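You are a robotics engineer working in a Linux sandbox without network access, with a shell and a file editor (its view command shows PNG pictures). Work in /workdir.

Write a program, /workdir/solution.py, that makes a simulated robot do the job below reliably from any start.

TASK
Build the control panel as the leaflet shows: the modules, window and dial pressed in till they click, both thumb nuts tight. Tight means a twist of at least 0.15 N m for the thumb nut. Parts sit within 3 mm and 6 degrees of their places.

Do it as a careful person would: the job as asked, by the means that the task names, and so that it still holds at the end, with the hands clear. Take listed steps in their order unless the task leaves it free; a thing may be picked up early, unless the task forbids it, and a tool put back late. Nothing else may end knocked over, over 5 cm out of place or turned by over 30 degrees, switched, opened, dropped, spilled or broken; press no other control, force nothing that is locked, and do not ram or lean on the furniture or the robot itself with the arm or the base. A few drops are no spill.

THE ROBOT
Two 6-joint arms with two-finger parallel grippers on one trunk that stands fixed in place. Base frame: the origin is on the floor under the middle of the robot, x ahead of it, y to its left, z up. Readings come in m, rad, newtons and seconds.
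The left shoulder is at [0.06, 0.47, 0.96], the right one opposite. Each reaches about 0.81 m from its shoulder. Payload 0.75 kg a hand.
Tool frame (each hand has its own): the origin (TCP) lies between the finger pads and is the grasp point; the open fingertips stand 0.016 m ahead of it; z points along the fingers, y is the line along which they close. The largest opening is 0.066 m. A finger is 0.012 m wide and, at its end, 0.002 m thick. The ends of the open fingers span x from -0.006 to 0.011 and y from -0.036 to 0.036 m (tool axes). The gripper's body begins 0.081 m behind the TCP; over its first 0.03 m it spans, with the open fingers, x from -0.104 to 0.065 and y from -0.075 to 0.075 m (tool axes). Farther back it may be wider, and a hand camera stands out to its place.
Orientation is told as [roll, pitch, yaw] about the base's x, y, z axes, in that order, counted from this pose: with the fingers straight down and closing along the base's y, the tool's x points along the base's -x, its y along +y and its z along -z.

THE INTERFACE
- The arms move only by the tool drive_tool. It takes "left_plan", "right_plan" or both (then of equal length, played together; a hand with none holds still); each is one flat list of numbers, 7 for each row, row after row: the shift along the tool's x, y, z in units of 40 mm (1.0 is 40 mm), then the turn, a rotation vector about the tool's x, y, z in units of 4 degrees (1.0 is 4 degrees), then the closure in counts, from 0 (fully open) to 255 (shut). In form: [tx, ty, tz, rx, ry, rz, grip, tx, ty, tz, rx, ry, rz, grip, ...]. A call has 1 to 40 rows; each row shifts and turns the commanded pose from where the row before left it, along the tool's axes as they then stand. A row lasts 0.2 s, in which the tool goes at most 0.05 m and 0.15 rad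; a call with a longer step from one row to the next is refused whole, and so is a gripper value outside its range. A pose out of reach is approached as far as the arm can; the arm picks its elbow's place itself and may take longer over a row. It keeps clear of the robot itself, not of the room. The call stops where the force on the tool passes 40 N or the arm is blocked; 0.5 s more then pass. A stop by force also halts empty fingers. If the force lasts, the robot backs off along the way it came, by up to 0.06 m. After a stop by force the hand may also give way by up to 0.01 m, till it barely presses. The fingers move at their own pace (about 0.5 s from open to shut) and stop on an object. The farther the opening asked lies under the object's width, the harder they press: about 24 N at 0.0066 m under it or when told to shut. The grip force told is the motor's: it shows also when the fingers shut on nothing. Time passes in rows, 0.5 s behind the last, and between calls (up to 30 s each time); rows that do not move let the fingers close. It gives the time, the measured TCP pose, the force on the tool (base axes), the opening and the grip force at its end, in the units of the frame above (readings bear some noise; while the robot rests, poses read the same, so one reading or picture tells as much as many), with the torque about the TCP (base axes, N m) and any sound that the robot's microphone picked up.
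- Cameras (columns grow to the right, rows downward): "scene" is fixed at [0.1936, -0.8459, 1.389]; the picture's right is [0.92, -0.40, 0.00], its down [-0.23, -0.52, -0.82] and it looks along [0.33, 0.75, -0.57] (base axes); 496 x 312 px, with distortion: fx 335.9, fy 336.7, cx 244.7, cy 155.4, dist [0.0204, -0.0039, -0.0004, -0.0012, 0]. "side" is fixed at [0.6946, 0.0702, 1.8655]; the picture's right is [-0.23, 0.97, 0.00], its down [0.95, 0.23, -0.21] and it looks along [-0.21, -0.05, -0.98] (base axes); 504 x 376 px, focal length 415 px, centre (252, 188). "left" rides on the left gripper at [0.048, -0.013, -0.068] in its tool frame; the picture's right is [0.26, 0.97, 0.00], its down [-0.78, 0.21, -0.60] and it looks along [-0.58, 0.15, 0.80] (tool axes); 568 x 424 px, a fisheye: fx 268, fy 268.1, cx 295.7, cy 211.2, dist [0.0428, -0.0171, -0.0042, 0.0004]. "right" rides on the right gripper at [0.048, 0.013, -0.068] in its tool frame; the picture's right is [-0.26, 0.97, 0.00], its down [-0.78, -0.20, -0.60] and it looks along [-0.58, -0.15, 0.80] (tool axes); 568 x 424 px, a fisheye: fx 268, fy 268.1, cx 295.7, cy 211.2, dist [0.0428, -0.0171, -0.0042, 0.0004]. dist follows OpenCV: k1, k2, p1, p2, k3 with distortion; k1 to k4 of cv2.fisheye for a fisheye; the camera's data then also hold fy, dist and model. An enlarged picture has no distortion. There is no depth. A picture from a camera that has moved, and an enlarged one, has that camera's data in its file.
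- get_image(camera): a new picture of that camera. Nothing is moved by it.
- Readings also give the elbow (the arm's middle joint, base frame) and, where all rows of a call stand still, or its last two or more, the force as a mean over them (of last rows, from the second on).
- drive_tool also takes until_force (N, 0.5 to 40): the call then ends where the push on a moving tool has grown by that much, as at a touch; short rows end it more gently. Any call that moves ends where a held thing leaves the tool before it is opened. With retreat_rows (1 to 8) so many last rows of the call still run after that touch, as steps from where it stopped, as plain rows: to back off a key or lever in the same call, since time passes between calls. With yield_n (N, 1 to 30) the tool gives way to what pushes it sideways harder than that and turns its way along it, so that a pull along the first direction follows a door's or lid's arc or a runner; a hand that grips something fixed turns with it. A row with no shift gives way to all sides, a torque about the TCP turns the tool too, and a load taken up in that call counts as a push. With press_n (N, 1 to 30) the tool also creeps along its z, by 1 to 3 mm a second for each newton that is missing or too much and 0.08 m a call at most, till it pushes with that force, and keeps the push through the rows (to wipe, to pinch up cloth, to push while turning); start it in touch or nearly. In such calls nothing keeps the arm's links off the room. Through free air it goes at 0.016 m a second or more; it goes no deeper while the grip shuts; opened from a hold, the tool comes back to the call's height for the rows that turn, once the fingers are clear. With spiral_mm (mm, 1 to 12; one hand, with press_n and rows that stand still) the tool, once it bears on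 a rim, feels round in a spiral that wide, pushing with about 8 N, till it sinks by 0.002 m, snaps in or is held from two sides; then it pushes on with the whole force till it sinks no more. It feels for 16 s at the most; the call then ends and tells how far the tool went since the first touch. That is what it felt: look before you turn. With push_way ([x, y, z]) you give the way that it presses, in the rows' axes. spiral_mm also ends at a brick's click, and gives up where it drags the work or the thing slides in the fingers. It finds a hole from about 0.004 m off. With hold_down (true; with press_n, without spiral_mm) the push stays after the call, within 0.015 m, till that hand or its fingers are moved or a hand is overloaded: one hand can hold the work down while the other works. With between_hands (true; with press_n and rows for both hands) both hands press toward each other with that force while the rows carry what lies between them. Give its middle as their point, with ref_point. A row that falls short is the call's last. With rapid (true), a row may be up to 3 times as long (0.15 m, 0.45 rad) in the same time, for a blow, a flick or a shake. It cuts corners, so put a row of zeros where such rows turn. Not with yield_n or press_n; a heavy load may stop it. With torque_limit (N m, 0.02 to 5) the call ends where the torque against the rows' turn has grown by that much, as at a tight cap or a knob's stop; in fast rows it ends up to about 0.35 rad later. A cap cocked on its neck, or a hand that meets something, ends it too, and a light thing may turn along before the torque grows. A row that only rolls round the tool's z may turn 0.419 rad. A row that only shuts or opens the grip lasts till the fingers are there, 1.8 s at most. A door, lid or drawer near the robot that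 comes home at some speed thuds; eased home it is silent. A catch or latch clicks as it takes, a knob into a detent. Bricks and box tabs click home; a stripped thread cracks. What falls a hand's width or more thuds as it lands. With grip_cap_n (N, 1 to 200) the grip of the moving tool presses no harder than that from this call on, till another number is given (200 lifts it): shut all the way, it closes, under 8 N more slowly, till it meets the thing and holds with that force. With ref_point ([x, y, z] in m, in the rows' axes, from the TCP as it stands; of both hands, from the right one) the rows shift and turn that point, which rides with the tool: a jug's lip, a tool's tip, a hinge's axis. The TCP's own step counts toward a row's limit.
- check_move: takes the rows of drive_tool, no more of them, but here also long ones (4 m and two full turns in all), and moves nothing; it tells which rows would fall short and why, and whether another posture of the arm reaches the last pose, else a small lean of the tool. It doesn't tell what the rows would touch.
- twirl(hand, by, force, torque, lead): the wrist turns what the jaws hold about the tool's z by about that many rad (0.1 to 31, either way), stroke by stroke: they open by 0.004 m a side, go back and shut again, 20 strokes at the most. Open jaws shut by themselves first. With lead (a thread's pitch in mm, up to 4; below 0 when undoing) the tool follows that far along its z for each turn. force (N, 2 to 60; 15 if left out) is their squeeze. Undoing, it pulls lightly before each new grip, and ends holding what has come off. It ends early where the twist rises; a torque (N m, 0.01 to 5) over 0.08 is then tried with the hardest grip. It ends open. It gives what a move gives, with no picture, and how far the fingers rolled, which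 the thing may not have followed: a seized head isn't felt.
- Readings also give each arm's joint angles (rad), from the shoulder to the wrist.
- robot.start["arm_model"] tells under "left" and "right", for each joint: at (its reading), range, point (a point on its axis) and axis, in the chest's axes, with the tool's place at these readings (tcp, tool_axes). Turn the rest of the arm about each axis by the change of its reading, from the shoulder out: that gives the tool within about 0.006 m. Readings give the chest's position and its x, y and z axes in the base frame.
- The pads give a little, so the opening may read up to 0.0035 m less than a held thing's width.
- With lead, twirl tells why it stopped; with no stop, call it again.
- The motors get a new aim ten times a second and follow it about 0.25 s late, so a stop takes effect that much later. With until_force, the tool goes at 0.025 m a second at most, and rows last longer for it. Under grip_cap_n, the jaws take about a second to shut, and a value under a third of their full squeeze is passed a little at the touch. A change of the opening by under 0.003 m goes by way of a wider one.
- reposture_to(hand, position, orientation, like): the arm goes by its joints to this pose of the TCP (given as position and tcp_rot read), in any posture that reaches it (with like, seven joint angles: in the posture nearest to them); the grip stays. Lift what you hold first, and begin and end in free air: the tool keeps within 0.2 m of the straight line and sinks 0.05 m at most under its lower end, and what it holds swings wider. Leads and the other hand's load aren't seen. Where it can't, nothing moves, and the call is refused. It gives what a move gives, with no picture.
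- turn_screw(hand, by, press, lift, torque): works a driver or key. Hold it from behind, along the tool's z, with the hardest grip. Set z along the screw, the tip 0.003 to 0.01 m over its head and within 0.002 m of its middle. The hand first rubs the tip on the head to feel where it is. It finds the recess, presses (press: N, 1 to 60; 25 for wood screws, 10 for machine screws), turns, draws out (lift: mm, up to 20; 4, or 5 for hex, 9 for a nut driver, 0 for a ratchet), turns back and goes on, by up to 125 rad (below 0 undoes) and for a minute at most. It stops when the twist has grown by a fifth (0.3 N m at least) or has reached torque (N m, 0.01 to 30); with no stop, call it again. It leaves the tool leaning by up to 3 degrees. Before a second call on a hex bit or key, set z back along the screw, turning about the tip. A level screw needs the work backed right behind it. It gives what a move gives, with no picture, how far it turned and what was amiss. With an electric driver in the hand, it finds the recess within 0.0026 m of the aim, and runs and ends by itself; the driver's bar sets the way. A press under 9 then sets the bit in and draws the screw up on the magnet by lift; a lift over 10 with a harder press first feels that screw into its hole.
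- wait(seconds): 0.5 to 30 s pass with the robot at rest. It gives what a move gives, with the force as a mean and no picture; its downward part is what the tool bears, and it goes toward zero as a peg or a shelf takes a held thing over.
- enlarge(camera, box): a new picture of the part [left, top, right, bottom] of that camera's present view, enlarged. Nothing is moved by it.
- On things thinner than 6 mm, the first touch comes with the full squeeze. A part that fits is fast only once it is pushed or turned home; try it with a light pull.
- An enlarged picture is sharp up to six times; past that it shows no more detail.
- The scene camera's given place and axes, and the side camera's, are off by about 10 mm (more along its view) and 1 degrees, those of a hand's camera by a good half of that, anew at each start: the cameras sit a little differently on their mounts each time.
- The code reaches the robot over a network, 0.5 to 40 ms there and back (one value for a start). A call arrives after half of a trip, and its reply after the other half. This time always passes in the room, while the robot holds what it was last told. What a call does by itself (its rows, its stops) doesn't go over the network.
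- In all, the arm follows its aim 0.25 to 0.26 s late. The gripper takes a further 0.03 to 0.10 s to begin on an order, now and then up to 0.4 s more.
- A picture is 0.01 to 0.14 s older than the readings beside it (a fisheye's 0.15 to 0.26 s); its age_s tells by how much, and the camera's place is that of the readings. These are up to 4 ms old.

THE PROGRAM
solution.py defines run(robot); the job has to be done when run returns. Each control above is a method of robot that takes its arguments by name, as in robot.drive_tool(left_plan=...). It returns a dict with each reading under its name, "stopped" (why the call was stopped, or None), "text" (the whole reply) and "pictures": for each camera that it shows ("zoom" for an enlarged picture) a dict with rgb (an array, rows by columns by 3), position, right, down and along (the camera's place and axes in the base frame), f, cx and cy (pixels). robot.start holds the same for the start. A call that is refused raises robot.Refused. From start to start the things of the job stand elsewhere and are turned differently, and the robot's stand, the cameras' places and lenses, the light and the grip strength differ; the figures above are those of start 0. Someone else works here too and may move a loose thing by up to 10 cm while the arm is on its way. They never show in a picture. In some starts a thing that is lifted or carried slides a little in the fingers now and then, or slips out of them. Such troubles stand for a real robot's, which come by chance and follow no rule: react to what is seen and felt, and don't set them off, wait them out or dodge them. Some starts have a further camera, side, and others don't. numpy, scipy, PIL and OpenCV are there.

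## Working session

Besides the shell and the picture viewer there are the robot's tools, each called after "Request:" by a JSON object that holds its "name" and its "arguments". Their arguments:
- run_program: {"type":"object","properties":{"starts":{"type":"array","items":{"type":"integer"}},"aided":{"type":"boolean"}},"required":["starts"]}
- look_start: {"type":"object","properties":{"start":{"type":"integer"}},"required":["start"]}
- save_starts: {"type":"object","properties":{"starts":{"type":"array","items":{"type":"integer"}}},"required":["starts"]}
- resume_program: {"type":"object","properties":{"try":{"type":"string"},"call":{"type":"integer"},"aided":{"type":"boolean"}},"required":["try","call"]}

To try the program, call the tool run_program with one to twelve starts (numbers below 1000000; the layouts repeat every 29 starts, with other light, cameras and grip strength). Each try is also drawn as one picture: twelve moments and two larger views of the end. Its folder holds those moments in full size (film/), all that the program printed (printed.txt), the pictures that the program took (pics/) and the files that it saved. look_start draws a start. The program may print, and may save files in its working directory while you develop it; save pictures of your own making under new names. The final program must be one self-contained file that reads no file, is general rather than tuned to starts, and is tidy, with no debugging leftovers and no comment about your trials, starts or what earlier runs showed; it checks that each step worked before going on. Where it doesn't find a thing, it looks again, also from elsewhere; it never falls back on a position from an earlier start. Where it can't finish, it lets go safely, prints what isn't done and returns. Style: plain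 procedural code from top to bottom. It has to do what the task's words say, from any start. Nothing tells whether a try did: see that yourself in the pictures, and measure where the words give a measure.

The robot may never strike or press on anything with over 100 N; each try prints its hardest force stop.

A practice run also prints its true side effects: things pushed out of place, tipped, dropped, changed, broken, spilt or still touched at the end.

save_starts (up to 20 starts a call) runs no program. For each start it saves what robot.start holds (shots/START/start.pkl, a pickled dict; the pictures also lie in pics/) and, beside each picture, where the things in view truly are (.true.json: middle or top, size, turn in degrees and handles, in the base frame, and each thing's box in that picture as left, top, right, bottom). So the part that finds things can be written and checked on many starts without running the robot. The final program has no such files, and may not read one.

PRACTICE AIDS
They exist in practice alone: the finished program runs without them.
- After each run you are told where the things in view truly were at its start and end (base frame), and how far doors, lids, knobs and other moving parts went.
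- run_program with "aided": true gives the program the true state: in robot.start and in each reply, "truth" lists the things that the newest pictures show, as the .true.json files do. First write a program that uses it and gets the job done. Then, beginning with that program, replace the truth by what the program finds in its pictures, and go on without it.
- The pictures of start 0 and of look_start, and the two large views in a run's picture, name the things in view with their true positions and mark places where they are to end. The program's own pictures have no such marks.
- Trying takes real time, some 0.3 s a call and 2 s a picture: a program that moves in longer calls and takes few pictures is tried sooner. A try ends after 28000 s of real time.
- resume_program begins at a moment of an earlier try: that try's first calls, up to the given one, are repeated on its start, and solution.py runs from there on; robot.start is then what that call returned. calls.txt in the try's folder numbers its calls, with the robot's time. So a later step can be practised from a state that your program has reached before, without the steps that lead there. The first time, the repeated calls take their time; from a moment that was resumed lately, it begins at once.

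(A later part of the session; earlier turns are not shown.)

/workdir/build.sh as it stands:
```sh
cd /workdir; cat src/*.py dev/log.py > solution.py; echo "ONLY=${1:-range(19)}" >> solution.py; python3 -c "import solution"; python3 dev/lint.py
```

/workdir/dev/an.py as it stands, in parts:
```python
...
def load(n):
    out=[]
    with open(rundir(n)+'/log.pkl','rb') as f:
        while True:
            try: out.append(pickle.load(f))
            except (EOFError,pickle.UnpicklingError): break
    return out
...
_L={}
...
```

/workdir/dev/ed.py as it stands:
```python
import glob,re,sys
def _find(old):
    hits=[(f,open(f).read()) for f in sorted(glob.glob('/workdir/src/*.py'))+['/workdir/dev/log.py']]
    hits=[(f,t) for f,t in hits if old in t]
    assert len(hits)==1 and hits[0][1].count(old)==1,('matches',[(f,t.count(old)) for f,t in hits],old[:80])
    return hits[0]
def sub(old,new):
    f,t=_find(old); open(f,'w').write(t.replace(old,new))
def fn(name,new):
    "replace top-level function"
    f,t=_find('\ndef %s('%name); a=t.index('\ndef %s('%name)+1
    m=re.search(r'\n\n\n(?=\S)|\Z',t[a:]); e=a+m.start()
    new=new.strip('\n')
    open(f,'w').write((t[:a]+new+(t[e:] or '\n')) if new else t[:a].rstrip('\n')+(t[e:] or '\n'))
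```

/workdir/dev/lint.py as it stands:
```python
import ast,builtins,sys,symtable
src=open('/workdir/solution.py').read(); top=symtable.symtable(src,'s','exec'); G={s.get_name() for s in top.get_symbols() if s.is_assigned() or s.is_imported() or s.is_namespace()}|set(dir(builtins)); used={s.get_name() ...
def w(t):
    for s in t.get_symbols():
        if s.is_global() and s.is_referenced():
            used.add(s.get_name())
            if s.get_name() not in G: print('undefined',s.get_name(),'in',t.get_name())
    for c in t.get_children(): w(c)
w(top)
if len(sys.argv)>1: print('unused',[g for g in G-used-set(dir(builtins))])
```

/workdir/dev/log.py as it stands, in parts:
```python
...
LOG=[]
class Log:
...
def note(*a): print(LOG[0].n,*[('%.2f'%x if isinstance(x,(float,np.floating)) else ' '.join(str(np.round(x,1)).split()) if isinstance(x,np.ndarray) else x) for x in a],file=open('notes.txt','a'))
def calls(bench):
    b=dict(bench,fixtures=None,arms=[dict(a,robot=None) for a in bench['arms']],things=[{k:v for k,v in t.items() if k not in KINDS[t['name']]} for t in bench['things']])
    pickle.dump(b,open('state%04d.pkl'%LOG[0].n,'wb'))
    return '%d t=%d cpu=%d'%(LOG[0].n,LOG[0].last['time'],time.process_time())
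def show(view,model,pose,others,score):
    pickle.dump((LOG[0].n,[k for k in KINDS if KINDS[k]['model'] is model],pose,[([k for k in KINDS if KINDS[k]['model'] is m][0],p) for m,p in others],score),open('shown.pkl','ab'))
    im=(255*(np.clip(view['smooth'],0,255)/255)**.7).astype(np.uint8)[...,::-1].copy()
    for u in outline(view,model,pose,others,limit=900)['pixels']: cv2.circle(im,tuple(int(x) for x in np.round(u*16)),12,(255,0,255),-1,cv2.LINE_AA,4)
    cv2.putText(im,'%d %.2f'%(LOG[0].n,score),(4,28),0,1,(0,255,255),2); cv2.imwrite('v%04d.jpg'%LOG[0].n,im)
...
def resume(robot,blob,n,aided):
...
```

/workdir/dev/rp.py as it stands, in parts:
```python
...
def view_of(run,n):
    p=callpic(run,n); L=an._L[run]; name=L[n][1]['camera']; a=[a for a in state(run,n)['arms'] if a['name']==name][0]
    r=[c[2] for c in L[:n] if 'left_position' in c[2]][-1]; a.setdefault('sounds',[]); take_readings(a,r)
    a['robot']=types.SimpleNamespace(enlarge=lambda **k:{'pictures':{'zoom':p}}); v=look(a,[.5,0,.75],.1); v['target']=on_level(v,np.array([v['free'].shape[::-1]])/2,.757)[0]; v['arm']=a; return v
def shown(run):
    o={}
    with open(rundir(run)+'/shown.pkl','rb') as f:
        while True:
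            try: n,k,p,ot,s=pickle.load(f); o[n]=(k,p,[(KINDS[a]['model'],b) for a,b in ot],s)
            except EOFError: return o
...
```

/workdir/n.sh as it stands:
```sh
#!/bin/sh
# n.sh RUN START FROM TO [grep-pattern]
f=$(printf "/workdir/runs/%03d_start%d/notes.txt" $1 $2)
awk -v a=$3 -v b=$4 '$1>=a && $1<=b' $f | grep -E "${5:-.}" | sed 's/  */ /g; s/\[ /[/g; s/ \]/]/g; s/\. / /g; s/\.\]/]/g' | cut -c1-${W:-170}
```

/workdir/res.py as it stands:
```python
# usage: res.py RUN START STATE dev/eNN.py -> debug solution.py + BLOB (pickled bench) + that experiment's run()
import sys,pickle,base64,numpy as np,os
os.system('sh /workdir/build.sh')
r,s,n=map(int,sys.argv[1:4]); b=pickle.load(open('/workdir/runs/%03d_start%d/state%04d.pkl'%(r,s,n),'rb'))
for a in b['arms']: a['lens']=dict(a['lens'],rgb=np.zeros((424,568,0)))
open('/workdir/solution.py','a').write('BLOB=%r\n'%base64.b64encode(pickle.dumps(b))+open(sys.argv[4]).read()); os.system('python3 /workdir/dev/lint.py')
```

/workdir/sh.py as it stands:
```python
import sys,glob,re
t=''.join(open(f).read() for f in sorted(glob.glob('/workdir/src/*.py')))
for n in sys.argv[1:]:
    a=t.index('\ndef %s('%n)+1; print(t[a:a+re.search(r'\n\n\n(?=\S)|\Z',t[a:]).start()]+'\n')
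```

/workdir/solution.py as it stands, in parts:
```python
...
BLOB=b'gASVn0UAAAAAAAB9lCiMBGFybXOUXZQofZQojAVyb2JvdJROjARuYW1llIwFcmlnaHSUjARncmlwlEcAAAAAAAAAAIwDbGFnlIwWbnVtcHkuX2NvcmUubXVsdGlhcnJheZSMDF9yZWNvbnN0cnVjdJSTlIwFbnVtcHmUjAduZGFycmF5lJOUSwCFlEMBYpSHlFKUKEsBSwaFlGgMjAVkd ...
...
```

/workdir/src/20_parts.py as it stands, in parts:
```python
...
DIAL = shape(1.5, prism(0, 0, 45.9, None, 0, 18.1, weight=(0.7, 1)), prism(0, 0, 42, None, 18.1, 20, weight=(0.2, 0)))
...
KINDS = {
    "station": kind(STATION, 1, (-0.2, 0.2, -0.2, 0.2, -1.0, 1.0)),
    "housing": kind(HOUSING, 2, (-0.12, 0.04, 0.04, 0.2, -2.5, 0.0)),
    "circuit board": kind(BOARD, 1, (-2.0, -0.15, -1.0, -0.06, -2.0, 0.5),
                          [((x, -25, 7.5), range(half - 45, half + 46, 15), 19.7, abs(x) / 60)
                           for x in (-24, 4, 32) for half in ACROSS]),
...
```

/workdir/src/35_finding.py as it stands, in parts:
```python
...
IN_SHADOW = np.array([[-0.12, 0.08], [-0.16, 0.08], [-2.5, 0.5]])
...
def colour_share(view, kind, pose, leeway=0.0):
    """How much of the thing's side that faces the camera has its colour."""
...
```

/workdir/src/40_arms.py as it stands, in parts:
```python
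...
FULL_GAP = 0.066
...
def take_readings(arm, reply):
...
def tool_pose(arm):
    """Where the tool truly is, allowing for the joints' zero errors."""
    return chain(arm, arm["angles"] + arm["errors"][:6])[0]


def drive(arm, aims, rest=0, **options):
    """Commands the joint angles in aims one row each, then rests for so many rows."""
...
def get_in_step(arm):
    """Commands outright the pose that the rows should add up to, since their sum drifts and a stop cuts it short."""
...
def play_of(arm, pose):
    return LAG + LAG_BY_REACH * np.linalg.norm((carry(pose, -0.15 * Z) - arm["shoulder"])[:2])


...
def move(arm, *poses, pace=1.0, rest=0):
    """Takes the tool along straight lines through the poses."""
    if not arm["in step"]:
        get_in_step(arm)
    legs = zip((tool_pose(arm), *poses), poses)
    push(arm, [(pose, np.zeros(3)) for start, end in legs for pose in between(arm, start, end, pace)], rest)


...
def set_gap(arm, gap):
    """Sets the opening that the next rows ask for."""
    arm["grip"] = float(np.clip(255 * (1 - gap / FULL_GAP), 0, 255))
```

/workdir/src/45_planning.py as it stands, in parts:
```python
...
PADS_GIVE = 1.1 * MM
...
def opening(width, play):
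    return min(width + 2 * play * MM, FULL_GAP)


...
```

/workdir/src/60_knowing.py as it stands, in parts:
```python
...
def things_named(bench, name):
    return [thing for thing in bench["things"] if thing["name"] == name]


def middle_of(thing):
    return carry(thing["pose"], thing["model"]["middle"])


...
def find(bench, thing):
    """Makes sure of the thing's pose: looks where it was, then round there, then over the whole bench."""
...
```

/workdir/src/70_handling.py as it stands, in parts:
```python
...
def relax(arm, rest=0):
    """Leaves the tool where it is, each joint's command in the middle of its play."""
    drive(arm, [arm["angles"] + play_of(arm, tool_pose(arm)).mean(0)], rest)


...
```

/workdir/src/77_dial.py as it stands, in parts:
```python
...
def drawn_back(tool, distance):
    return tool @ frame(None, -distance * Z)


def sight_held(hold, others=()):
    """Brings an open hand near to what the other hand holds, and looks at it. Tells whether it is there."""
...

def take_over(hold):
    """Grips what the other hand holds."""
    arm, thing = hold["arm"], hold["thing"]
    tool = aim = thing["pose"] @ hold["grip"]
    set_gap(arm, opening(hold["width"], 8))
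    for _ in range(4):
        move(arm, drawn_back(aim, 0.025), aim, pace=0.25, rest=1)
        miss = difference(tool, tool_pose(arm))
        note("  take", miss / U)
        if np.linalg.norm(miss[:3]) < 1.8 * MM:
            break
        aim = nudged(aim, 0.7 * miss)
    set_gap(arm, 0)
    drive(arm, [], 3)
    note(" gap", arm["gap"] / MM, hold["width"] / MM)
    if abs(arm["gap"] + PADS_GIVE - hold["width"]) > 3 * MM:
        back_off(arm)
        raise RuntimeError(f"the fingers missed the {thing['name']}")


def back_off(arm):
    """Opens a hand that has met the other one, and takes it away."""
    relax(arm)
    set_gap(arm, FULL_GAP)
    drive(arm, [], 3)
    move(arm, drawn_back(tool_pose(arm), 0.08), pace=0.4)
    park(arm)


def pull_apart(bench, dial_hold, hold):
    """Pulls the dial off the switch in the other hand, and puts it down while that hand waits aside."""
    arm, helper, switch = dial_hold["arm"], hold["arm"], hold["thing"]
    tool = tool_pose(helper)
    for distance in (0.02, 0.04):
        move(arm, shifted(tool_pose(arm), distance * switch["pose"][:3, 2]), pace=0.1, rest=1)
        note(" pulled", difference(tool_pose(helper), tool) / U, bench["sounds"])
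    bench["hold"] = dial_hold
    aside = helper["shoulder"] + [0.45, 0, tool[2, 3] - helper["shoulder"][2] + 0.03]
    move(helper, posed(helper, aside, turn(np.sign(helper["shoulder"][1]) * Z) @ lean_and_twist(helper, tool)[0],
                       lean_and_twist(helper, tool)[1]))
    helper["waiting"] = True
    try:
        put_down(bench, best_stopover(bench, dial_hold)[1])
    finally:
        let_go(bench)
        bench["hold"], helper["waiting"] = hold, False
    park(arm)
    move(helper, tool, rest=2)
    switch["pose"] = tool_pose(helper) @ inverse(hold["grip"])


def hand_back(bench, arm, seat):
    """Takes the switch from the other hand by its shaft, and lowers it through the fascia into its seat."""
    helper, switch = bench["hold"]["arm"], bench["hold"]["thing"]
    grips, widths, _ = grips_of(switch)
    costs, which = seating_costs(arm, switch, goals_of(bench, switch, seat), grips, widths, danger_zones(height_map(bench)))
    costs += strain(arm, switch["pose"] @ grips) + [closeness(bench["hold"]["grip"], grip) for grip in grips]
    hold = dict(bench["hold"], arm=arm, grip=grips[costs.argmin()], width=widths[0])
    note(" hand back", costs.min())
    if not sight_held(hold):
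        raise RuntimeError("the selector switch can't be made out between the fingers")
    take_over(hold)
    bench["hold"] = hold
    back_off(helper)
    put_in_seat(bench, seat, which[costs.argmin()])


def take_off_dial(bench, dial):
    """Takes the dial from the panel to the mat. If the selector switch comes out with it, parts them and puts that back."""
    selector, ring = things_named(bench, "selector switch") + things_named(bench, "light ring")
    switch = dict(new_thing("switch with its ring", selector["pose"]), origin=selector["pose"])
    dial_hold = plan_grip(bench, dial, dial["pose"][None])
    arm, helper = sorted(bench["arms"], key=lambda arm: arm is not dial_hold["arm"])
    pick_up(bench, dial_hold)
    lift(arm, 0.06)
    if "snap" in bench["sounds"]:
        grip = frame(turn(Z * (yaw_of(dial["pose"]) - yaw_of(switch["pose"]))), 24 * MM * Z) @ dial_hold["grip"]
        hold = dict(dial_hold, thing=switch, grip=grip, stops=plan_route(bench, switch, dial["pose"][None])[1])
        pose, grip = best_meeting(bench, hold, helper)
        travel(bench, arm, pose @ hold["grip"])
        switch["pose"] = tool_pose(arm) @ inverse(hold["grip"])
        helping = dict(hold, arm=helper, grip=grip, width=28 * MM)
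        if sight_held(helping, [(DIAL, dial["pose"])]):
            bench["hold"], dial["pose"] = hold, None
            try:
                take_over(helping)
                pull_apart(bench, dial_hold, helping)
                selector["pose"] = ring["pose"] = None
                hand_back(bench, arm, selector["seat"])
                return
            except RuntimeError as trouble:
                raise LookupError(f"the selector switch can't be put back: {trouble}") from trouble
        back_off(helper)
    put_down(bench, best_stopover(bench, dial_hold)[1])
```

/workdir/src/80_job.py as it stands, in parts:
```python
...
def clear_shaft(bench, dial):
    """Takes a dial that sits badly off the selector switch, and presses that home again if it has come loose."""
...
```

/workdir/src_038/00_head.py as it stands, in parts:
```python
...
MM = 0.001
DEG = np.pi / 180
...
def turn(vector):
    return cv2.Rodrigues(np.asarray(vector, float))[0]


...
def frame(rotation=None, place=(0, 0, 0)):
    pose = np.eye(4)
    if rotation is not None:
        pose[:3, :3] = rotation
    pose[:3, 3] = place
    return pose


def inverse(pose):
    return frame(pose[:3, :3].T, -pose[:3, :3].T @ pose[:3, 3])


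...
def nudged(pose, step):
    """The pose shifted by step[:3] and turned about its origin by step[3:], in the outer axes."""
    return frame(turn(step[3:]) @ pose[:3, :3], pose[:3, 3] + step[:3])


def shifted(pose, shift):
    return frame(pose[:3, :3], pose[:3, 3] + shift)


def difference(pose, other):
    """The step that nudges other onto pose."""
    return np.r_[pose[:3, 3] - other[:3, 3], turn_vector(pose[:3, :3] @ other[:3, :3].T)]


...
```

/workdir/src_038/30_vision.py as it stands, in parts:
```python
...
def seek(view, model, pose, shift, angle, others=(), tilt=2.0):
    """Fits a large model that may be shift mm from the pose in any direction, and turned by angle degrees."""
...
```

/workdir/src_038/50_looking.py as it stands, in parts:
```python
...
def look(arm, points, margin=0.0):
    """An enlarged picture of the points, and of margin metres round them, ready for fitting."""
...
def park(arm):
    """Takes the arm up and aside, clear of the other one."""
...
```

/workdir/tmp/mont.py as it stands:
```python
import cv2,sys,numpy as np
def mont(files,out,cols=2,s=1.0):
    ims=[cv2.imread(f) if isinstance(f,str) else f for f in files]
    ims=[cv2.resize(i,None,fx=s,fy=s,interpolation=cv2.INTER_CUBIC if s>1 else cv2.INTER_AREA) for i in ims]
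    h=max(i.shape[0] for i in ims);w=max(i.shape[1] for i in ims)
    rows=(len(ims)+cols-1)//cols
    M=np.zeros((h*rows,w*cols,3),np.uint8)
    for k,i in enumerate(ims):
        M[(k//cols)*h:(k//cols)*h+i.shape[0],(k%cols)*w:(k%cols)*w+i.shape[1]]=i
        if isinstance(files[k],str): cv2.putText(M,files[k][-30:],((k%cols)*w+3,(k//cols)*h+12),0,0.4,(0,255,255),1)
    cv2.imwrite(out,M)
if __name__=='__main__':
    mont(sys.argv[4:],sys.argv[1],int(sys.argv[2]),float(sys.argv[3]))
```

```bash
cd /workdir && sed -n 48,70p src/20_parts.py; sed -n 85,120p src/20_parts.py; python3 sh.py likeliness colour_share outline
```

```text
          holes=[(-85, 0, 41.3, None), (32, 20, 71.4, 23.5), *[(x, y, 6.6, None) for x, y in POST_SPOTS],
                 *[(x, y, 15.3, None) for x, y in BUTTON_SPOTS]]),
    prism(0, 0, 306, 102, 0, 10, holes=[(0, 0, 300, 96)], weight=(0, 0.3)))
SELECTOR = shape(1, prism(0, 0, 28, 28, 0, 12, 0.6), prism(0, 0, 6, None, 12, 35.2),
                 prism(0, 0, 4.4, None, 35.2, 36, weight=(0.5, 0)))
DISPLAY = shape(1.5, prism(0, 0, 80, 30, 0, 18, 0.6), prism(0, -10, 70.6, 2.1, 17.95, 17.95, shade=1),
                digit(-19.4), digit(0.4), digit(17.4))
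BUZZER = shape(0.7, *chamfered(14, 15, 1), prism(0, 0, 3.1, None, 14.97, 14.97, shade=1, weight=(2, 0)))
PLUG = shape(1, prism(0, 0, 18, 12, 0, 17, 0.6))
RELAY = shape(1, prism(0, 0, 20, 15, 0, 16, 0.6))
BUTTON = shape(0.8, *chamfered(14, 30, 1.5))
RING = shape(1, prism(0, 0, 37, None, 0, 1.5, holes=[(0, 0, 8.3, None)], weight=(0, 0)),
             prism(0, 0, 40, None, 1.5, 8.5, holes=[(0, 0, 6.8, None)]),
             prism(0, 0, 37, None, 8.5, 10, holes=[(0, 0, 8.3, None)], weight=(0.5, 0)))
RINGED_SELECTOR = shape(1, *SELECTOR["solids"],
                        *[dict(body, foot=body["foot"] + 12 * MM, top=body["top"] + 12 * MM) for body in RING["solids"]])
NUT = shape(0.8, prism(0, 0, 14, None, 0, 4.8, holes=[(0, 0, 6.6, None)], weight=(0, 0.5)),
            prism(0, 0, 22, None, 4.8, 15.2, weight=(1, 0.5)),
            prism(0, 0, 20.4, None, 15.2, 16, holes=[(0, 0, 6.6, None)], weight=(1, 0)))
DIAL = shape(1.5, prism(0, 0, 45.9, None, 0, 18.1, weight=(0.7, 1)), prism(0, 0, 42, None, 18.1, 20, weight=(0.2, 0)))
WINDOW = shape(1.5, prism(0, 0, 70, 22, 0, 3, weight=(0, 0)), prism(0, 0, 80, 32, 3, 10.7, holes=[(0, 0, 71.4, 23)]))
LANE = shape(20, prism(0, 0, 326, 122, 0, 20))
LEAFLET = shape(20, prism(0, 150, 440, 300, -4, 0))


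def box_pinches(width, depth, height):
    return [((0, 0, height), (90, 270), width, 0), ((0, 0, height), ACROSS, depth, 0)]


ACROSS, ANY_WAY = (0, 180), range(0, 360, 15)
PALE_GREY = (-0.04, 0.04, 0.035, 0.12, -1.0, 1.2)
BUTTON_PINCHES = [((0, 0, 20), ANY_WAY, 14, 0)]
KINDS = {
    "station": kind(STATION, 1, (-0.2, 0.2, -0.2, 0.2, -1.0, 1.0)),
    "housing": kind(HOUSING, 2, (-0.12, 0.04, 0.04, 0.2, -2.5, 0.0)),
    "circuit board": kind(BOARD, 1, (-2.0, -0.15, -1.0, -0.06, -2.0, 0.5),
                          [((x, -25, 7.5), range(half - 45, half + 46, 15), 19.7, abs(x) / 60)
                           for x in (-24, 4, 32) for half in ACROSS]),
    "fascia": kind(FASCIA, 1, (0.0, 0.06, -0.03, 0.05, -0.2, 1.2),
                   [((x, y, 10), ACROSS, width, drawback + x / 40)
                    for x in (13, 30) for y, width, drawback in ((41.4, 19.3, 0), (-21.4, 59.3, 1))]),
    "selector switch": kind(SELECTOR, 4, (0.225, 0.6, -0.7, -0.05, -1.8, 0.4),
                            box_pinches(28, 28, 10) + [((0, 0, z), ANY_WAY, 6, z / 10 - 1) for z in (20, 29)], (Z, X)),
    "display": kind(DISPLAY, 1, (-0.25, 0.04, 0.04, 0.25, -3.5, 0.1),
                    [((x, 0, 13), ACROSS, 30, abs(x) / 25) for x in (-20, 0, 20)], (Z, Y)),
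    "buzzer": kind(BUZZER, 0, (-0.14, 0.07, -0.01, 0.15, -3.5, -0.1), [((0, 0, 11.5), ANY_WAY, 14, 0)], (Z, X)),
    "coding plug": kind(PLUG, 2, (0.35, 0.85, -2.0, -0.17, -1.8, 0.7), box_pinches(18, 12, 12.5), (Z, X, Y), True),
    "relay": kind(RELAY, 2, (-2.0, -0.04, 0.22, 1.2, -2.0, 0.7), box_pinches(20, 15, 12), (Z, X, Y), True),
    "grey button": kind(BUTTON, 0, PALE_GREY, BUTTON_PINCHES, (Z, X), True),
    "green button": kind(BUTTON, 0, (-2.0, -0.3, -1.2, -0.18, -1.5, 0.8), BUTTON_PINCHES, (Z, X), True),
    "red button": kind(BUTTON, 0, (0.35, 2.0, -0.28, 0.15, -2.5, 0.5), BUTTON_PINCHES, (Z, X), True),
    "light ring": kind(RING, 0, (-0.16, -0.04, 0.05, 0.16, -0.7, 1.2), [((0, 0, 5.5), ANY_WAY, 40, 0)], (Z,), True),
    "switch with its ring": kind(RINGED_SELECTOR, 4, (-0.16, 0.6, -0.7, 0.16, -1.8, 1.2), [((0, 0, 29), ANY_WAY, 6, 0)]),
    "thumb nut": kind(NUT, 0, (-0.01, 0.2, -0.15, 0.11, -2.0, 1.2), [((0, 0, 9), ANY_WAY, 22, 0)], (Z, X)),
    "dial": dict(kind(DIAL, 0, PALE_GREY, [((0, 0, 11), ANY_WAY, 46, 0)]), alike=np.eye(4)[None]),
    "window": kind(WINDOW, 2, (-0.25, 0.06, -0.08, 0.2, -3.5, -0.6),
                   [((x, 0, 7.5), ACROSS, 32, abs(x) / 25) for x in (-20, 0, 20)]),
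}
# These have no mark on any face, and two of their sides are only a millimetre apart.
def likeliness(kind, pose):
    """A little for standing upright, and much against standing on its head, or on its edge if it is flat."""
    upness = abs(pose[2, 2]) if kind["reversible"] else pose[2, 2]
    return 0.02 * upness - 0.15 * (upness < (0.6 if len(kind["ups"]) == 1 and not kind["reversible"] else -0.8))

def colour_share(view, kind, pose, leeway=0.0):
    """How much of the thing's side that faces the camera has its colour."""
    model = kind["model"]
    eye = carry(inverse(pose), view["pose"][:3, 3])
    ways = unit(model["middle"] + 0.7 * (model["skin"] - model["middle"]) - eye)
    lengths = first_hit(model, np.broadcast_to(eye, ways.shape), ways)
    pixels = pixels_of(view, carry(pose, eye + ways[np.isfinite(lengths)]))
    pixels = pixels[in_sight(view, pixels)]
    return has_colour(view, sample(view["smooth"], pixels[None]), kind["colour"] + leeway).mean() if len(pixels) else 0.0

def outline(view, model, pose, others=(), limit=600, clip=True):
    """The model's visible edge points, their normals in the picture, their shades and weights."""
    to_camera = inverse(view["pose"]) @ pose
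    eye = inverse(to_camera)[:3, 3]
    edges = model["edges"]
    points, keep = edge_points(edges, eye)
    seen = carry(to_camera, points)
    keep &= seen[:, 2] > 0.02
    if clip:
        keep &= in_sight(view, project(view, seen))
    index = np.flatnonzero(keep)
    if len(index) > limit:
        index = index[np.linspace(0, len(index) - 1, limit).astype(int)]
    index = index[~hidden(model, points[index], eye)]
    for other_model, other_pose in others:
        over = inverse(other_pose) @ pose
        index = index[~hidden(other_model, carry(over, points[index]), carry(over, eye))]
    edges, seen = edges[index], seen[index]
    pixels = project(view, seen)
    along = unit(project(view, seen + 1e-4 * edges[:, 3:6] @ to_camera[:3, :3].T) - pixels)
    outward = project(view, seen + 1e-4 * edges[:, 6:9] @ to_camera[:3, :3].T) - pixels
    normals = along[:, ::-1] * [1, -1]
    normals[(normals * outward).sum(1) < 0] *= -1
    return {"index": index, "points": points[index], "pixels": pixels, "normals": normals,
            "shade": edges[:, 13], "weight": edges[:, 14]}
```

View /workdir/runs/042_start185/v1277.jpg

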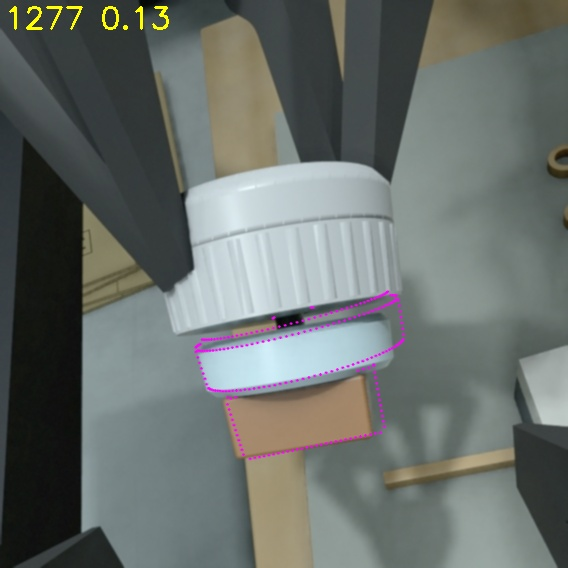

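```bash
cd /workdir && cat > tmp/sh1.py <<'E'
import sys; sys.path.insert(0,'/workdir/dev')
from rp import *
run=(42,185); L=load(run)
S=shown(run); k,p,ot,s=S[1277]
import an
print(len(an._L[run]))
v=view_of(run,1277-1255) if False else None
E
python3 tmp/sh1.py; cat dev/an.py | head -50; ls runs/042_start185/pics | head -20; head -30 runs/042_start185/calls.txt | cut -c1-100
```

```text
import pickle,glob,numpy as np,json,cv2,sys
from scipy.spatial.transform import Rotation as Rot
sys.path.insert(0,'/workdir/tmp')
from mont import mont
np.set_printoptions(precision=3,suppress=True,linewidth=200)
def rundir(n):
    if isinstance(n,tuple): return glob.glob('/workdir/runs/%03d_start%d'%n)[0]
    return n if isinstance(n,str) else sorted(glob.glob('/workdir/runs/%03d_*'%n))[0]
def load(n):
    out=[]
    with open(rundir(n)+'/log.pkl','rb') as f:
        while True:
            try: out.append(pickle.load(f))
            except (EOFError,pickle.UnpicklingError): break
    return out
def fk(m,q,chest=(0,0,.96)):
    R=np.eye(3);t=np.zeros(3);A=[];P=[]
    for i in (0,1,3,4,5,6):
        a=np.array(m['axis'][i]);a/=np.linalg.norm(a);p=np.array(m['point'][i])
        A.append(R@a);P.append(R@p+t)
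        Ri=Rot.from_rotvec(a*(q[i]-m['at'][i])).as_matrix()
        t=R@(p-Ri@p)+t;R=R@Ri
    p=R@np.array(m['tcp'])+t
    A=np.array(A);P=np.array(P)
    J=np.vstack([np.cross(A,p-P).T,A.T])
    return p+chest,R@np.array(m['tool_axes']).T,J
def lib(pattern='[0-9]*'):
    g={}
    for f in sorted(glob.glob('/workdir/src/%s.py'%pattern)): exec(compile(open(f).read(),f,'exec'),g)
    return g
def pic(run,name):
    if isinstance(name,int): name='%03d_zoom'%name
    b=rundir(run)+'/pics/'+name
    p=json.load(open(b+'.json')); p['rgb']=cv2.imread(b+'.png')[...,::-1].copy()
    for k in ('position','right','down','along'): p[k]=np.array(p[k])
    T=np.eye(4); U,_,V=np.linalg.svd(np.array([p['right'],p['down'],p['along']]).T); T[:3,:3]=U@V; T[:3,3]=p['position']; p['T']=T
    return p
def truth(run):
    T={}
    for t in load(run)[0][2]['truth']: T.setdefault(t['name'],[]).append(t)
    return T
def tpose(t):
    P=np.eye(4); P[:3,:3]=Rot.from_euler('z',t['yaw'],degrees=True).as_matrix(); P[:3,3]=[*t['centre'][:2],t['foot_top_z'][0]]; return P
def draw(G,view,items,gamma=.7,txt=None):
    im=(255*(np.clip(view['smooth'],0,255)/255)**gamma).astype(np.uint8)[...,::-1].copy()
    im[~view['free']]=im[~view['free']]//2+np.uint8([50,0,0])
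    for k,(m,P) in enumerate(items):
        for u in G['outline'](view,m,P,[it for j,it in enumerate(items) if j!=k],limit=1500)['pixels']:
            cv2.circle(im,tuple(int(x) for x in np.round(u*16)),10,[(255,0,255),(0,255,255),(0,0,255),(255,255,0)][k%4],-1,cv2.LINE_AA,4)
    if txt: cv2.putText(im,txt,(4,20),0,.7,(0,255,255),2)
1331_zoom.json
1331_zoom.png
1334_zoom.json
1334_zoom.png
1337_zoom.json
1337_zoom.png
1343_zoom.json
1343_zoom.png
1348_zoom.json
1348_zoom.png
1355_zoom.json
1355_zoom.png
1363_zoom.json
1363_zoom.png
1366_zoom.json
1366_zoom.png
1369_zoom.json
1369_zoom.png
1372_zoom.json
1372_zoom.png
1 0.8 s reposture_to
2 2.5 s drive_tool
3 3.3 s reposture_to
4 6.2 s drive_tool
5 9.6 s drive_tool
6 9.7 s enlarge
7 9.7 s enlarge
8 12.5 s drive_tool
9 12.6 s enlarge
10 14.9 s drive_tool
11 14.9 s enlarge
12 17.7 s drive_tool
13 17.7 s enlarge
14 20.9 s drive_tool
15 20.9 s enlarge
16 24.9 s drive_tool
17 24.9 s enlarge
18 28.1 s drive_tool
19 28.2 s enlarge
20 31.4 s drive_tool
21 31.4 s enlarge
22 37.2 s drive_tool
23 40.6 s drive_tool
24 40.6 s enlarge
25 40.7 s enlarge
26 43.7 s drive_tool
27 43.7 s enlarge
28 46.4 s drive_tool
29 46.5 s enlarge
30 49.3 s drive_toolTraceback (most recent call last):
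  File "/workdir/tmp/sh1.py", line 6, in <module>
    print(len(an._L[run]))
              ~~~~~^^^^^
KeyError: (42, 185)
```

```bash
cd /workdir/dev && python3 - <<'E'
from ed import *
fn('sight_held','''def sight_held(hold, others=()):
    """Brings an open hand near to what the other hand holds, and looks at it. Tells whether it is there."""
    arm, thing = hold["arm"], hold["thing"]
    tool = thing["pose"] @ hold["grip"]
    set_gap(arm, FULL_GAP)
    move(arm, shifted(drawn_back(tool, 0.1), 0.02 * Z), drawn_back(tool, 0.045), rest=2)
    view = look(arm, middle_of(thing), 0.05)
    note(" dump", __import__("pickle").dump(({k: v for k, v in view.items() if k != "arm"}, thing["pose"], [p for _, p in others]), open("held%d.pkl" % LOG[0].n, "wb")))
    guesses = [thing["pose"] @ frame(turn((a * X + b * Y) * DEG)) for a in (0, -6, 6) for b in (0, -6, 6)]
    found = max((seek(view, thing["model"], guess, 7, 0, others, 4) for guess in guesses), key=lambda found: found["share"])
    note(" held", found["share"], colour_share(view, KINDS["selector switch"], found["pose"], IN_SHADOW), difference(found["pose"], guesses[0]) / U)
    thing["pose"] = found["pose"]
    show(view, thing["model"], thing["pose"], others, found["share"])
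    return found["share"] > 0.5
''')
E
cd /workdir && cat > dev/e24.py <<'E'
def run(robot):
    robot=Log(robot); bench=resume(robot,BLOB,1255,True); bench['sounds'][:]=[]
    for arm in bench['arms']:
        arm['waiting']=False; arm['sounds']=bench['sounds']; take_readings(arm,robot.start); arm['lag']=play_of(arm,tool_pose(arm)).mean(0); get_in_step(arm)
    dial=things_named(bench,'dial')[0]; find(bench,dial); bench['sounds'][:]=['due','snap','pop']
    try:
        clear_shaft(bench,dial)
    except Exception:
        note(__import__('traceback').format_exc())
    calls(bench); print('done')
E
python3 res.py 39 185 1200 dev/e24.py; python3 sh.py slide
```

```text
def slide(view, model, pose, radius, shrink, others=()):
    """Slides the model's outline up to radius pixels over the picture; gives the best score and pose."""
    line = outline(view, model, pose, others, limit=260)
    if len(line["index"]) < 12:
        return -1.0, pose
    span = int(np.ceil(radius / shrink))
    padded = np.pad(direction_map(view, shrink), ((span + 1,) * 2, (span + 1,) * 2, (0, 0)))
    nx, ny = line["normals"].T
    wanted = (np.c_[nx * nx - ny * ny, 2 * nx * ny] * line["weight"][:, None]).astype(np.float32)
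    column, row = (np.round((line["pixels"] + 0.5) / shrink - 0.5).astype(int) + 1).T
    windows = np.lib.stride_tricks.sliding_window_view(padded, (2 * span + 1,) * 2, axis=(0, 1))
    scores = np.tensordot(wanted, windows[row, column], 2) / line["weight"].sum()
    steps = np.arange(-span, span + 1)
    scores -= 0.04 * (steps[:, None] ** 2 + steps ** 2) / span ** 2
    i, j = np.unravel_index(np.argmax(scores), scores.shape)
    middle = line["pixels"].mean(0) - view["centre"]
    rays = unit(np.array([[*middle, view["f"]], [*(middle + shrink * steps[[j, i]]), view["f"]]]))
    depth = carry(inverse(view["pose"]) @ pose, line["points"]).mean(0)
    return float(scores[i, j]), shifted(pose, view["pose"][:3, :3] @ (rays[1] - rays[0]) * np.linalg.norm(depth))
```

Request:
{"name": "resume_program", "arguments": {"try": "039_start185", "call": 1255}}

```text
start 185: the program ran to its end; ended at 2090 s after 77 calls; force stops 0; side effects: none; picture: runs/043_start185/film.png
truly, at the start (base frame, m): panel housing middle [0.536, -0.01, 0.771], turned -93.0 degrees; circuit board middle [0.401, 0.002, 0.767], turned -93.0 degrees; grey push button middle [0.639, 0.19, 0.764], turned -85.0 degrees; grey push button middle [0.631, 0.305, 0.764], turned 93.0 degrees; grey push button middle [0.473, 0.425, 0.764], turned -47.0 degrees; grey push button middle [0.63, 0.069, 0.764], turned 100.0 degrees; green push button middle [0.546, 0.165, 0.764], turned -30.0 degrees; red push button middle [0.34, 0.282, 0.764], turned 142.0 degrees; light ring middle [0.656, 0.356, 0.754], turned -49.0 degrees; fascia middle [0.489, -0.256, 0.764], turned -3.0 degrees; display module middle [0.554, 0.449, 0.756], turned -48.0 degrees; selector switch middle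 [0.417, 0.306, 0.767], turned 2.0 degrees; relay middle [0.585, 0.371, 0.757], turned -14.0 degrees; relay middle [0.33, 0.114, 0.757], turned 67.0 degrees; coding plug middle [0.514, 0.326, 0.757], turned 126.0 degrees; buzzer middle [0.385, 0.429, 0.756], turned 136.0 degrees
truly, at the end (base frame, m): panel housing middle [0.509, -0.019, 0.771], turned -88.0 degrees; circuit board middle [0.509, -0.018, 0.766], turned -88.0 degrees; grey push button middle [0.486, -0.079, 0.774], turned -108.0 degrees; grey push button middle [0.484, -0.023, 0.774], turned 12.0 degrees; grey push button middle [0.485, -0.051, 0.774], turned -147.0 degrees; grey push button middle [0.483, 0.005, 0.774], turned 32.0 degrees; green push button middle [0.488, -0.113, 0.774], turned -90.0 degrees; red push button middle [0.535, -0.117, 0.774], turned 83.0 degrees; light ring middle [0.506, 0.066, 0.776], turned -63.0 degrees; fascia middle [0.509, -0.018, 0.775], turned -88.0 degrees; display module middle [0.53, -0.05, 0.768], turned -88.0 degrees; selector switch middle [0.505, 0.067, 0.777], turned 1.0 degrees; display window middle [0.534, -0.405, 0.754], turned 88.0 degrees; thumb nut middle [0.515, -0.157, 0.789], turned 12.0 degrees; thumb nut middle [0.503, 0.119, 0.789], turned 41.0 degrees; programme dial middle [0.412, 0.217, 0.759], turned -83.0 degrees
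done
```

```bash
cd /workdir && W=130 ./n.sh 43 185 1270 1400 | grep -v mark
```

```text
1270 hold 0.73 [-0 -0.2 0.1 0.9 -0.5 -0.2]
1271 meeting 9.97 [270 10 -50] 0.00
1275 dump None
1275 held 0.91 0.40 [-1.1 -0.4 0.3 -0.5 -1.1 -1.4]
1276 take [-1.1 1.2 0.2 0.2 0 -0.1]
1277 gap 27.10 28.00
1278 TEXT heard: pop
1278 pulled [0 0 0 -0 -0 0] ['snap', 'pop', 'pop']
1279 pulled [0 0 0 -0 -0 0] ['snap', 'pop', 'pop']
1283 hold 0.86 [0.1 -0.1 -0.1 0.1 -1.5 -0.3]
1285 set down [1.4 -0.2 0.5 -0 -0.2 0]
1290 hand back 4.85
1292 dump None
1292 held 0.81 0.00 [0 2.1 -0.1 0.9 2.9 2.8]
1293 take [-0.7 -0.8 0.8 -0.1 0.1 -0.1]
1294 gap 4.90 6.00
1301 hold 0.69 [-0 0.5 0.2 0.3 -1.3 0.2]
1301 hold 0.69 [-0 0.5 0.2 0.3 -1.3 0.2]
1302 panel 0.87 [-0.3 -0.3 1.1 0.1 -0.3 0.1]
1303 approach [-0.7 0.4 -0.8] -0.12 [5 -11 -1 -2 -0 2]
1304 approach [0.4 -0.5 2.2] -0.05 [5 -9 -12 -1 10 0]
1306 approach [0.8 -0.6 0.4] -0.04 [5 -13 -2 -3 -7 4]
1307 approach [0.4 -0.2 4] -0.05 [5 -20 -0 -4 -7 4]
1309 approach [-0.4 0 -2.8] 0.09 [-1 -9 -12 -0 5 5]
1310 approach [1.3 -2 3.5] -0.10 [-0 -17 -8 1 -7 4]
1313 down 0 [0.3 -0.4 4.1]
1314 down 0 [-0.4 1.2 -0.7]
1315 down 0 [-0.8 1.4 -2.2]
1316 down 0 [-0.9 1.6 -4.5]
1317 down 0 [-0.1 1 -5.2]
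1318 down 0 [-0.3 1.3 -6.4]
1319 down 0 [0.3 0.8 -8.1]
1320 down 0 [0.6 0.4 -9]
1321 down 0 [0.9 0.1 -10.9]
1322 down 0 [1.1 0.4 -12.2]
1323 down 0 [1.1 0.2 -14.2]
1324 down 0 [1.2 0.4 -16.2]
1325 down 0 [1 0.4 -18]
1326 down 0 [0.9 0.7 -19.2]
1327 down 0 [1.2 0.5 -19.4]
1328 down 0 [1 -0 -22.7]
1328 try switch with its ring 0 0 lean 8 -22.67 ['snap', 'pop', 'pop']
1329 TEXT heard: snap
1332 Traceback (most recent call last):
```

```bash
cd /workdir && tail -22 runs/043_start185/notes.txt | cut -c1-200
```

```text
1329    TEXT heard: snap
1332 Traceback (most recent call last):
  File "solution.py", line 2611, in run
    clear_shaft(bench,dial)
    ~~~~~~~~~~~^^^^^^^^^^^^
  File "solution.py", line 2435, in clear_shaft
    take_off_dial(bench, dial)
    ~~~~~~~~~~~~~^^^^^^^^^^^^^
  File "solution.py", line 2269, in take_off_dial
    hand_back(bench, arm, selector["seat"])
    ~~~~~~~~~^^^^^^^^^^^^^^^^^^^^^^^^^^^^^^
  File "solution.py", line 2245, in hand_back
    put_in_seat(bench, seat, which[costs.argmin()])
    ~~~~~~~~~~~^^^^^^^^^^^^^^^^^^^^^^^^^^^^^^^^^^^^
  File "solution.py", line 1971, in put_in_seat
    truth(arm, name)
    ~~~~~^^^^^^^^^^^
  File "solution.py", line 2590, in truth
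    T=arm['robot'].get_image(camera='side' if 'side' in arm['robot'].start['pictures'] else 'scene')['truth']
      ~~~~~~~~~~~~~~~~~~~~~~~~~~~~~~~~~~~~~~~~~~~~~~~~~~~~~~~~~~~~~~~~~~~~~~~~~~~~~~~~~~~~~~~~~~~~~~^^^^^^^^^
KeyError: 'truth'
```

View /workdir/runs/043_start185/film.png

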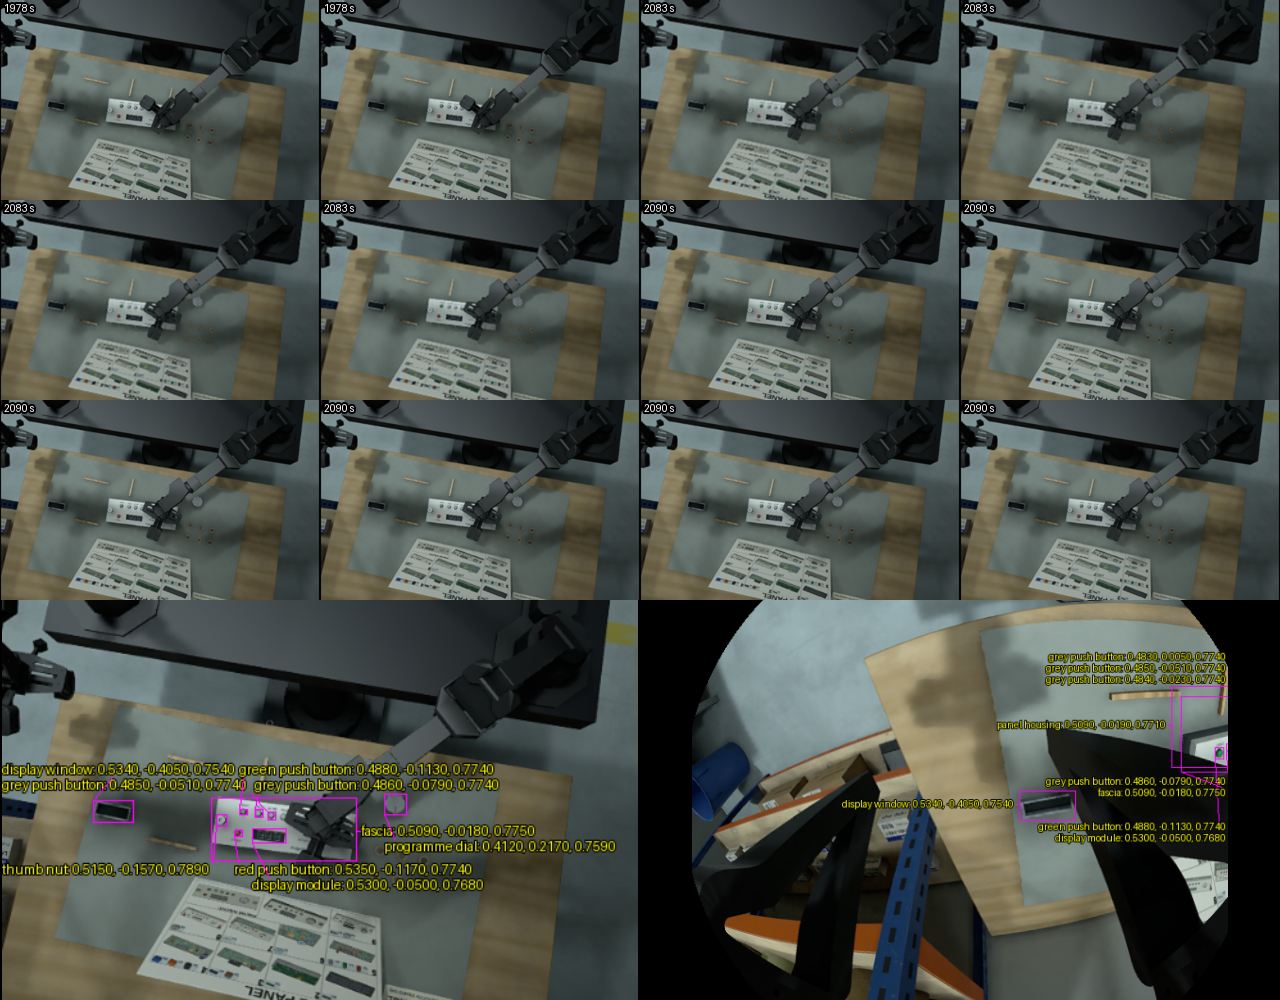

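```bash
cd /workdir/dev && python3 - <<'E'
from ed import *
fn('sight_held','''def sight_held(hold, others):
    """Brings an open hand near to what the other hand holds, and looks at it. Tells whether it is there."""
    arm, thing = hold["arm"], hold["thing"]
    tool = thing["pose"] @ hold["grip"]
    set_gap(arm, FULL_GAP)
    move(arm, shifted(drawn_back(tool, 0.1), 0.02 * Z), drawn_back(tool, 0.045), rest=2)
    view = look(arm, middle_of(thing), 0.05)
    guesses = [thing["pose"] @ frame(turn((a * X + b * Y) * DEG)) for a in (0, -6, 6) for b in (0, -6, 6)]
    found = max((seek(view, thing["model"], guess, 7, 0, others, 4) for guess in guesses), key=lambda found: found["share"])
    note(" held", found["share"], difference(found["pose"], guesses[0]) / U)
    show(view, thing["model"], found["pose"], others, found["share"])
    if found["share"] > 0.55:
        thing["pose"] = found["pose"]
    return found["share"] > 0.55
''')
fn('take_over','''def close_on_held(hold):
    """Shuts the fingers on what the other hand holds. Tells whether they have it."""
    arm = hold["arm"]
    tool = aim = hold["thing"]["pose"] @ hold["grip"]
    set_gap(arm, opening(hold["width"], 8))
    for _ in range(4):
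        move(arm, drawn_back(aim, 0.025), aim, pace=0.25, rest=1)
        miss = difference(tool, tool_pose(arm))
        note("  take", miss / U)
        if np.linalg.norm(miss[:3]) < 1.8 * MM:
            break
        aim = nudged(aim, 0.7 * miss)
    set_gap(arm, 0)
    drive(arm, [], 3)
    note(" gap", arm["gap"] / MM, hold["width"] / MM)
    return abs(arm["gap"] + PADS_GIVE - hold["width"]) < 3 * MM
''')
fn('back_off','''def back_off(arm):
    """Opens a hand that has met the other one, and draws it back."""
    relax(arm)
    set_gap(arm, FULL_GAP)
    drive(arm, [], 3)
    move(arm, drawn_back(tool_pose(arm), 0.08), pace=0.4)


def take_over(hold, others=()):
    """Grips what the other hand holds, with a second try if need be. Tells whether that has come about."""
    for _ in range(2):
        if sight_held(hold, others) and close_on_held(hold):
            return True
        back_off(hold["arm"])
    park(hold["arm"])
    return False
''')
sub('''    if not sight_held(hold):
        raise RuntimeError("the selector switch can't be made out between the fingers")
    take_over(hold)
    bench["hold"] = hold
    back_off(helper)
''','''    if not take_over(hold):
        raise RuntimeError("the fingers missed its shaft")
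    bench["hold"] = hold
    back_off(helper)
    park(helper)
''')
sub('''        if sight_held(helping, [(DIAL, dial["pose"])]):
            bench["hold"], dial["pose"] = hold, None
            try:
                take_over(helping)
                pull_apart(bench, dial_hold, helping)
                selector["pose"] = ring["pose"] = None
                hand_back(bench, arm, selector["seat"])
                return
            except RuntimeError as trouble:
                raise LookupError(f"the selector switch can't be put back: {trouble}") from trouble
        back_off(helper)
''','''        if take_over(helping, [(DIAL, tool_pose(arm) @ inverse(dial_hold["grip"]))]):
            try:
                pull_apart(bench, dial_hold, helping)
                selector["pose"] = ring["pose"] = None
                hand_back(bench, arm, selector["seat"])
            except RuntimeError as trouble:
                raise LookupError(f"the selector switch can't be put back: {trouble}") from trouble
            return
''')
sub('''        note(" pulled", difference(tool_pose(helper), tool) / U, bench["sounds"])
''','')
E
cd /workdir; python3 sh.py place_panel height_map travel park sight_panel find_panel best_stopover seating_costs
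```

```text
def place_panel(bench, pose):
    """Moves the housing and all that is fitted to it."""
    for thing in bench["things"]:
        if thing["seat"] is not None:
            thing["pose"] = pose @ thing["seat"]

def height_map(bench, without=()):
    """The heights of the bench and of all that is known to lie on it, apart from the given things."""
    heights = bench["fixtures"].copy()
    for thing in bench["things"]:
        if thing["pose"] is not None and not any(thing is other for other in without):
            stamp(heights, thing["model"], thing["pose"])
    return heights

def travel(bench, arm, pose):
    """Takes the tool and its load over all obstacles to the pose, or as near above it as there is room."""
    for other in bench["arms"]:
        if other is not arm and not other["waiting"]:
            park(other)
    hold, start = bench["hold"], tool_pose(arm)
    points = np.vstack([hand_points(gap) for gap in (arm["gap"], FULL_GAP * (1 - arm["grip"] / 255))])
    if hold:
        points = np.vstack([points, carry(inverse(hold["grip"]), hold["thing"]["model"]["skin"])])
    heights = widened(height_map(bench, [hold["thing"]] if hold else []), 15)
    heights = np.maximum(heights, bench["station"][2, 3] + 0.022)

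    def least_height(tool):
        spots = carry(tool, points)
        return tool[2, 3] + (heights[cells(spots)] - spots[:, 2]).max()

    top = max(least_height(tool) for tool in between(arm, start, pose, 0.4)) + 0.018
    over = [shifted(tool, max(top - tool[2, 3], 0) * Z) for tool in (start, pose)]
    get_in_step(arm)
    move(arm, *over, pose, rest=2)
    if np.linalg.norm(difference(pose, tool_pose(arm))[:3]) > 8 * MM:
        note(" astray", difference(pose, tool_pose(arm)) / U)
        get_in_step(arm)
        move(arm, pose, rest=2)
    if hold:
        hold["thing"]["pose"] = tool_pose(arm) @ inverse(hold["grip"])

def park(arm):
    """Takes the arm up and aside, clear of the other one."""
    pose = tool_pose(arm)
    wrist = carry(pose, -TOOL_LENGTH * Z) - arm["shoulder"]
    raised = unit(wrist * [1, 1, 0]) * min(np.linalg.norm(wrist[:2]), 0.53) + max(wrist[2], 0.13) * Z
    home = posed(arm, arm["shoulder"] + [0.28, 0, 0.02], np.zeros(3), 0.0)
    if np.linalg.norm(difference(home, pose)[:3]) > 0.04:
        move(arm, shifted(pose, raised - wrist), home)

def sight_panel(bench, view):
    """Brings the panel's pose up to date from a view. Tells whether the view shows it."""
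    top = panel_top(bench)
    others, level = neighbours(bench, top, top["pose"]), levelled(bench, top["pose"], top["seat"])
    for shift, angle, needed in ((7, 1.5, 0.75), (24, 9, 0.55)):
        found = seek(view, top["model"], level, shift, angle, others, 0.3)
        if top["model"] is HOUSING:
            # The bare housing's edges are too dark and too much alike to show its height.
            guesses = (level, levelled(bench, found["pose"], top["seat"]))
            fits = [fit(view, HOUSING, guess, spread([3, 3, 0.1], [0.3, 0.3, 1]), others) for guess in guesses]
            found = fits[int(fits[1]["share"] > fits[0]["share"] + 0.04)]
        note(" panel", found["share"], difference(found["pose"], level) / U)
        doubt = np.linalg.inv(found["information"] + np.linalg.inv(spread(10, [0.3, 0.3, 1])))
        standing = found["pose"][2, 2] > 0.999 and abs(found["pose"][2, 3] - level[2, 3]) < 6 * MM
        if found["share"] > needed and np.trace(doubt[:3, :3]) < (1.5 * MM) ** 2 and standing:
            place_panel(bench, found["pose"] @ inverse(top["seat"]))
            show(view, top["model"], found["pose"], others, found["share"])
            return True
    show(view, top["model"], found["pose"], others, found["share"])
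    return False

def find_panel(bench):
    """Looks at the panel from above, and seeks it if it has been moved."""
    top, last = panel_top(bench), bench["things"][0]["pose"]
    for twist in (0, 60, -60):
        view = look_at(bench, nearest_arm(bench, middle_of(top)), middle_of(top), 0.26, 0.2, twist)
        if sight_panel(bench, view):
            return
        yaws = yaw_of(last) + np.arange(-60, 60, 1.5) * DEG
        for _, pose in scan([[view]], top, shifted(bench["station"], top["seat"][2, 3] * Z), yaws)[:4]:
            place_panel(bench, pose @ inverse(top["seat"]))
            if sight_panel(bench, view):
                return
        place_panel(bench, last)
    raise RuntimeError("the panel isn't where it was")

def best_stopover(bench, hold):
    """The cheapest stopover for the thing in the hand: its cost and the thing's pose there."""
    thing, options = hold["thing"], []
    for stop in hold["stops"]:
        poses = stop["pose"] @ thing["alike"]
        costs = strain(hold["arm"], poses @ hold["grip"], stop["shifts"][:, None]) + stop["onward"][:, None]
        options += [(costs[i, j], shifted(poses[j], stop["shifts"][i])) for i, j in enumerate(costs.argmin(1))]
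    zones, gap = danger_zones(height_map(bench, [thing])), opening(hold["width"], 5)
    options = [(cost + crowding(zones, pose @ hold["grip"], gap), pose)
               for cost, pose in sorted(options, key=lambda o: o[0])[:300]]
    return min(options, key=lambda o: o[0], default=(HOPELESS, thing["origin"]))

def seating_costs(arm, thing, goals, grips, widths, zones):
    """For each grip the cost of bringing the thing to the handiest of the goals, and which one that is."""
    tools = goals[:, None] @ grips
    costs = 1.5 * strain(arm, tools)
    for i, j in np.argwhere(costs < 15):
        costs[i, j] += crowding(zones, shifted(tools[i, j], 2.5 * MM * Z), opening(widths[j], 2))
        if ENTRY[thing["name"]] < 5:
            costs[i, j] += 2 * crowding(zones[:1], shifted(tools[i, j], 0.5 * MM * Z), widths[j])
    return np.where(costs < 15, costs, HOPELESS).min(0), costs.argmin(0)
```

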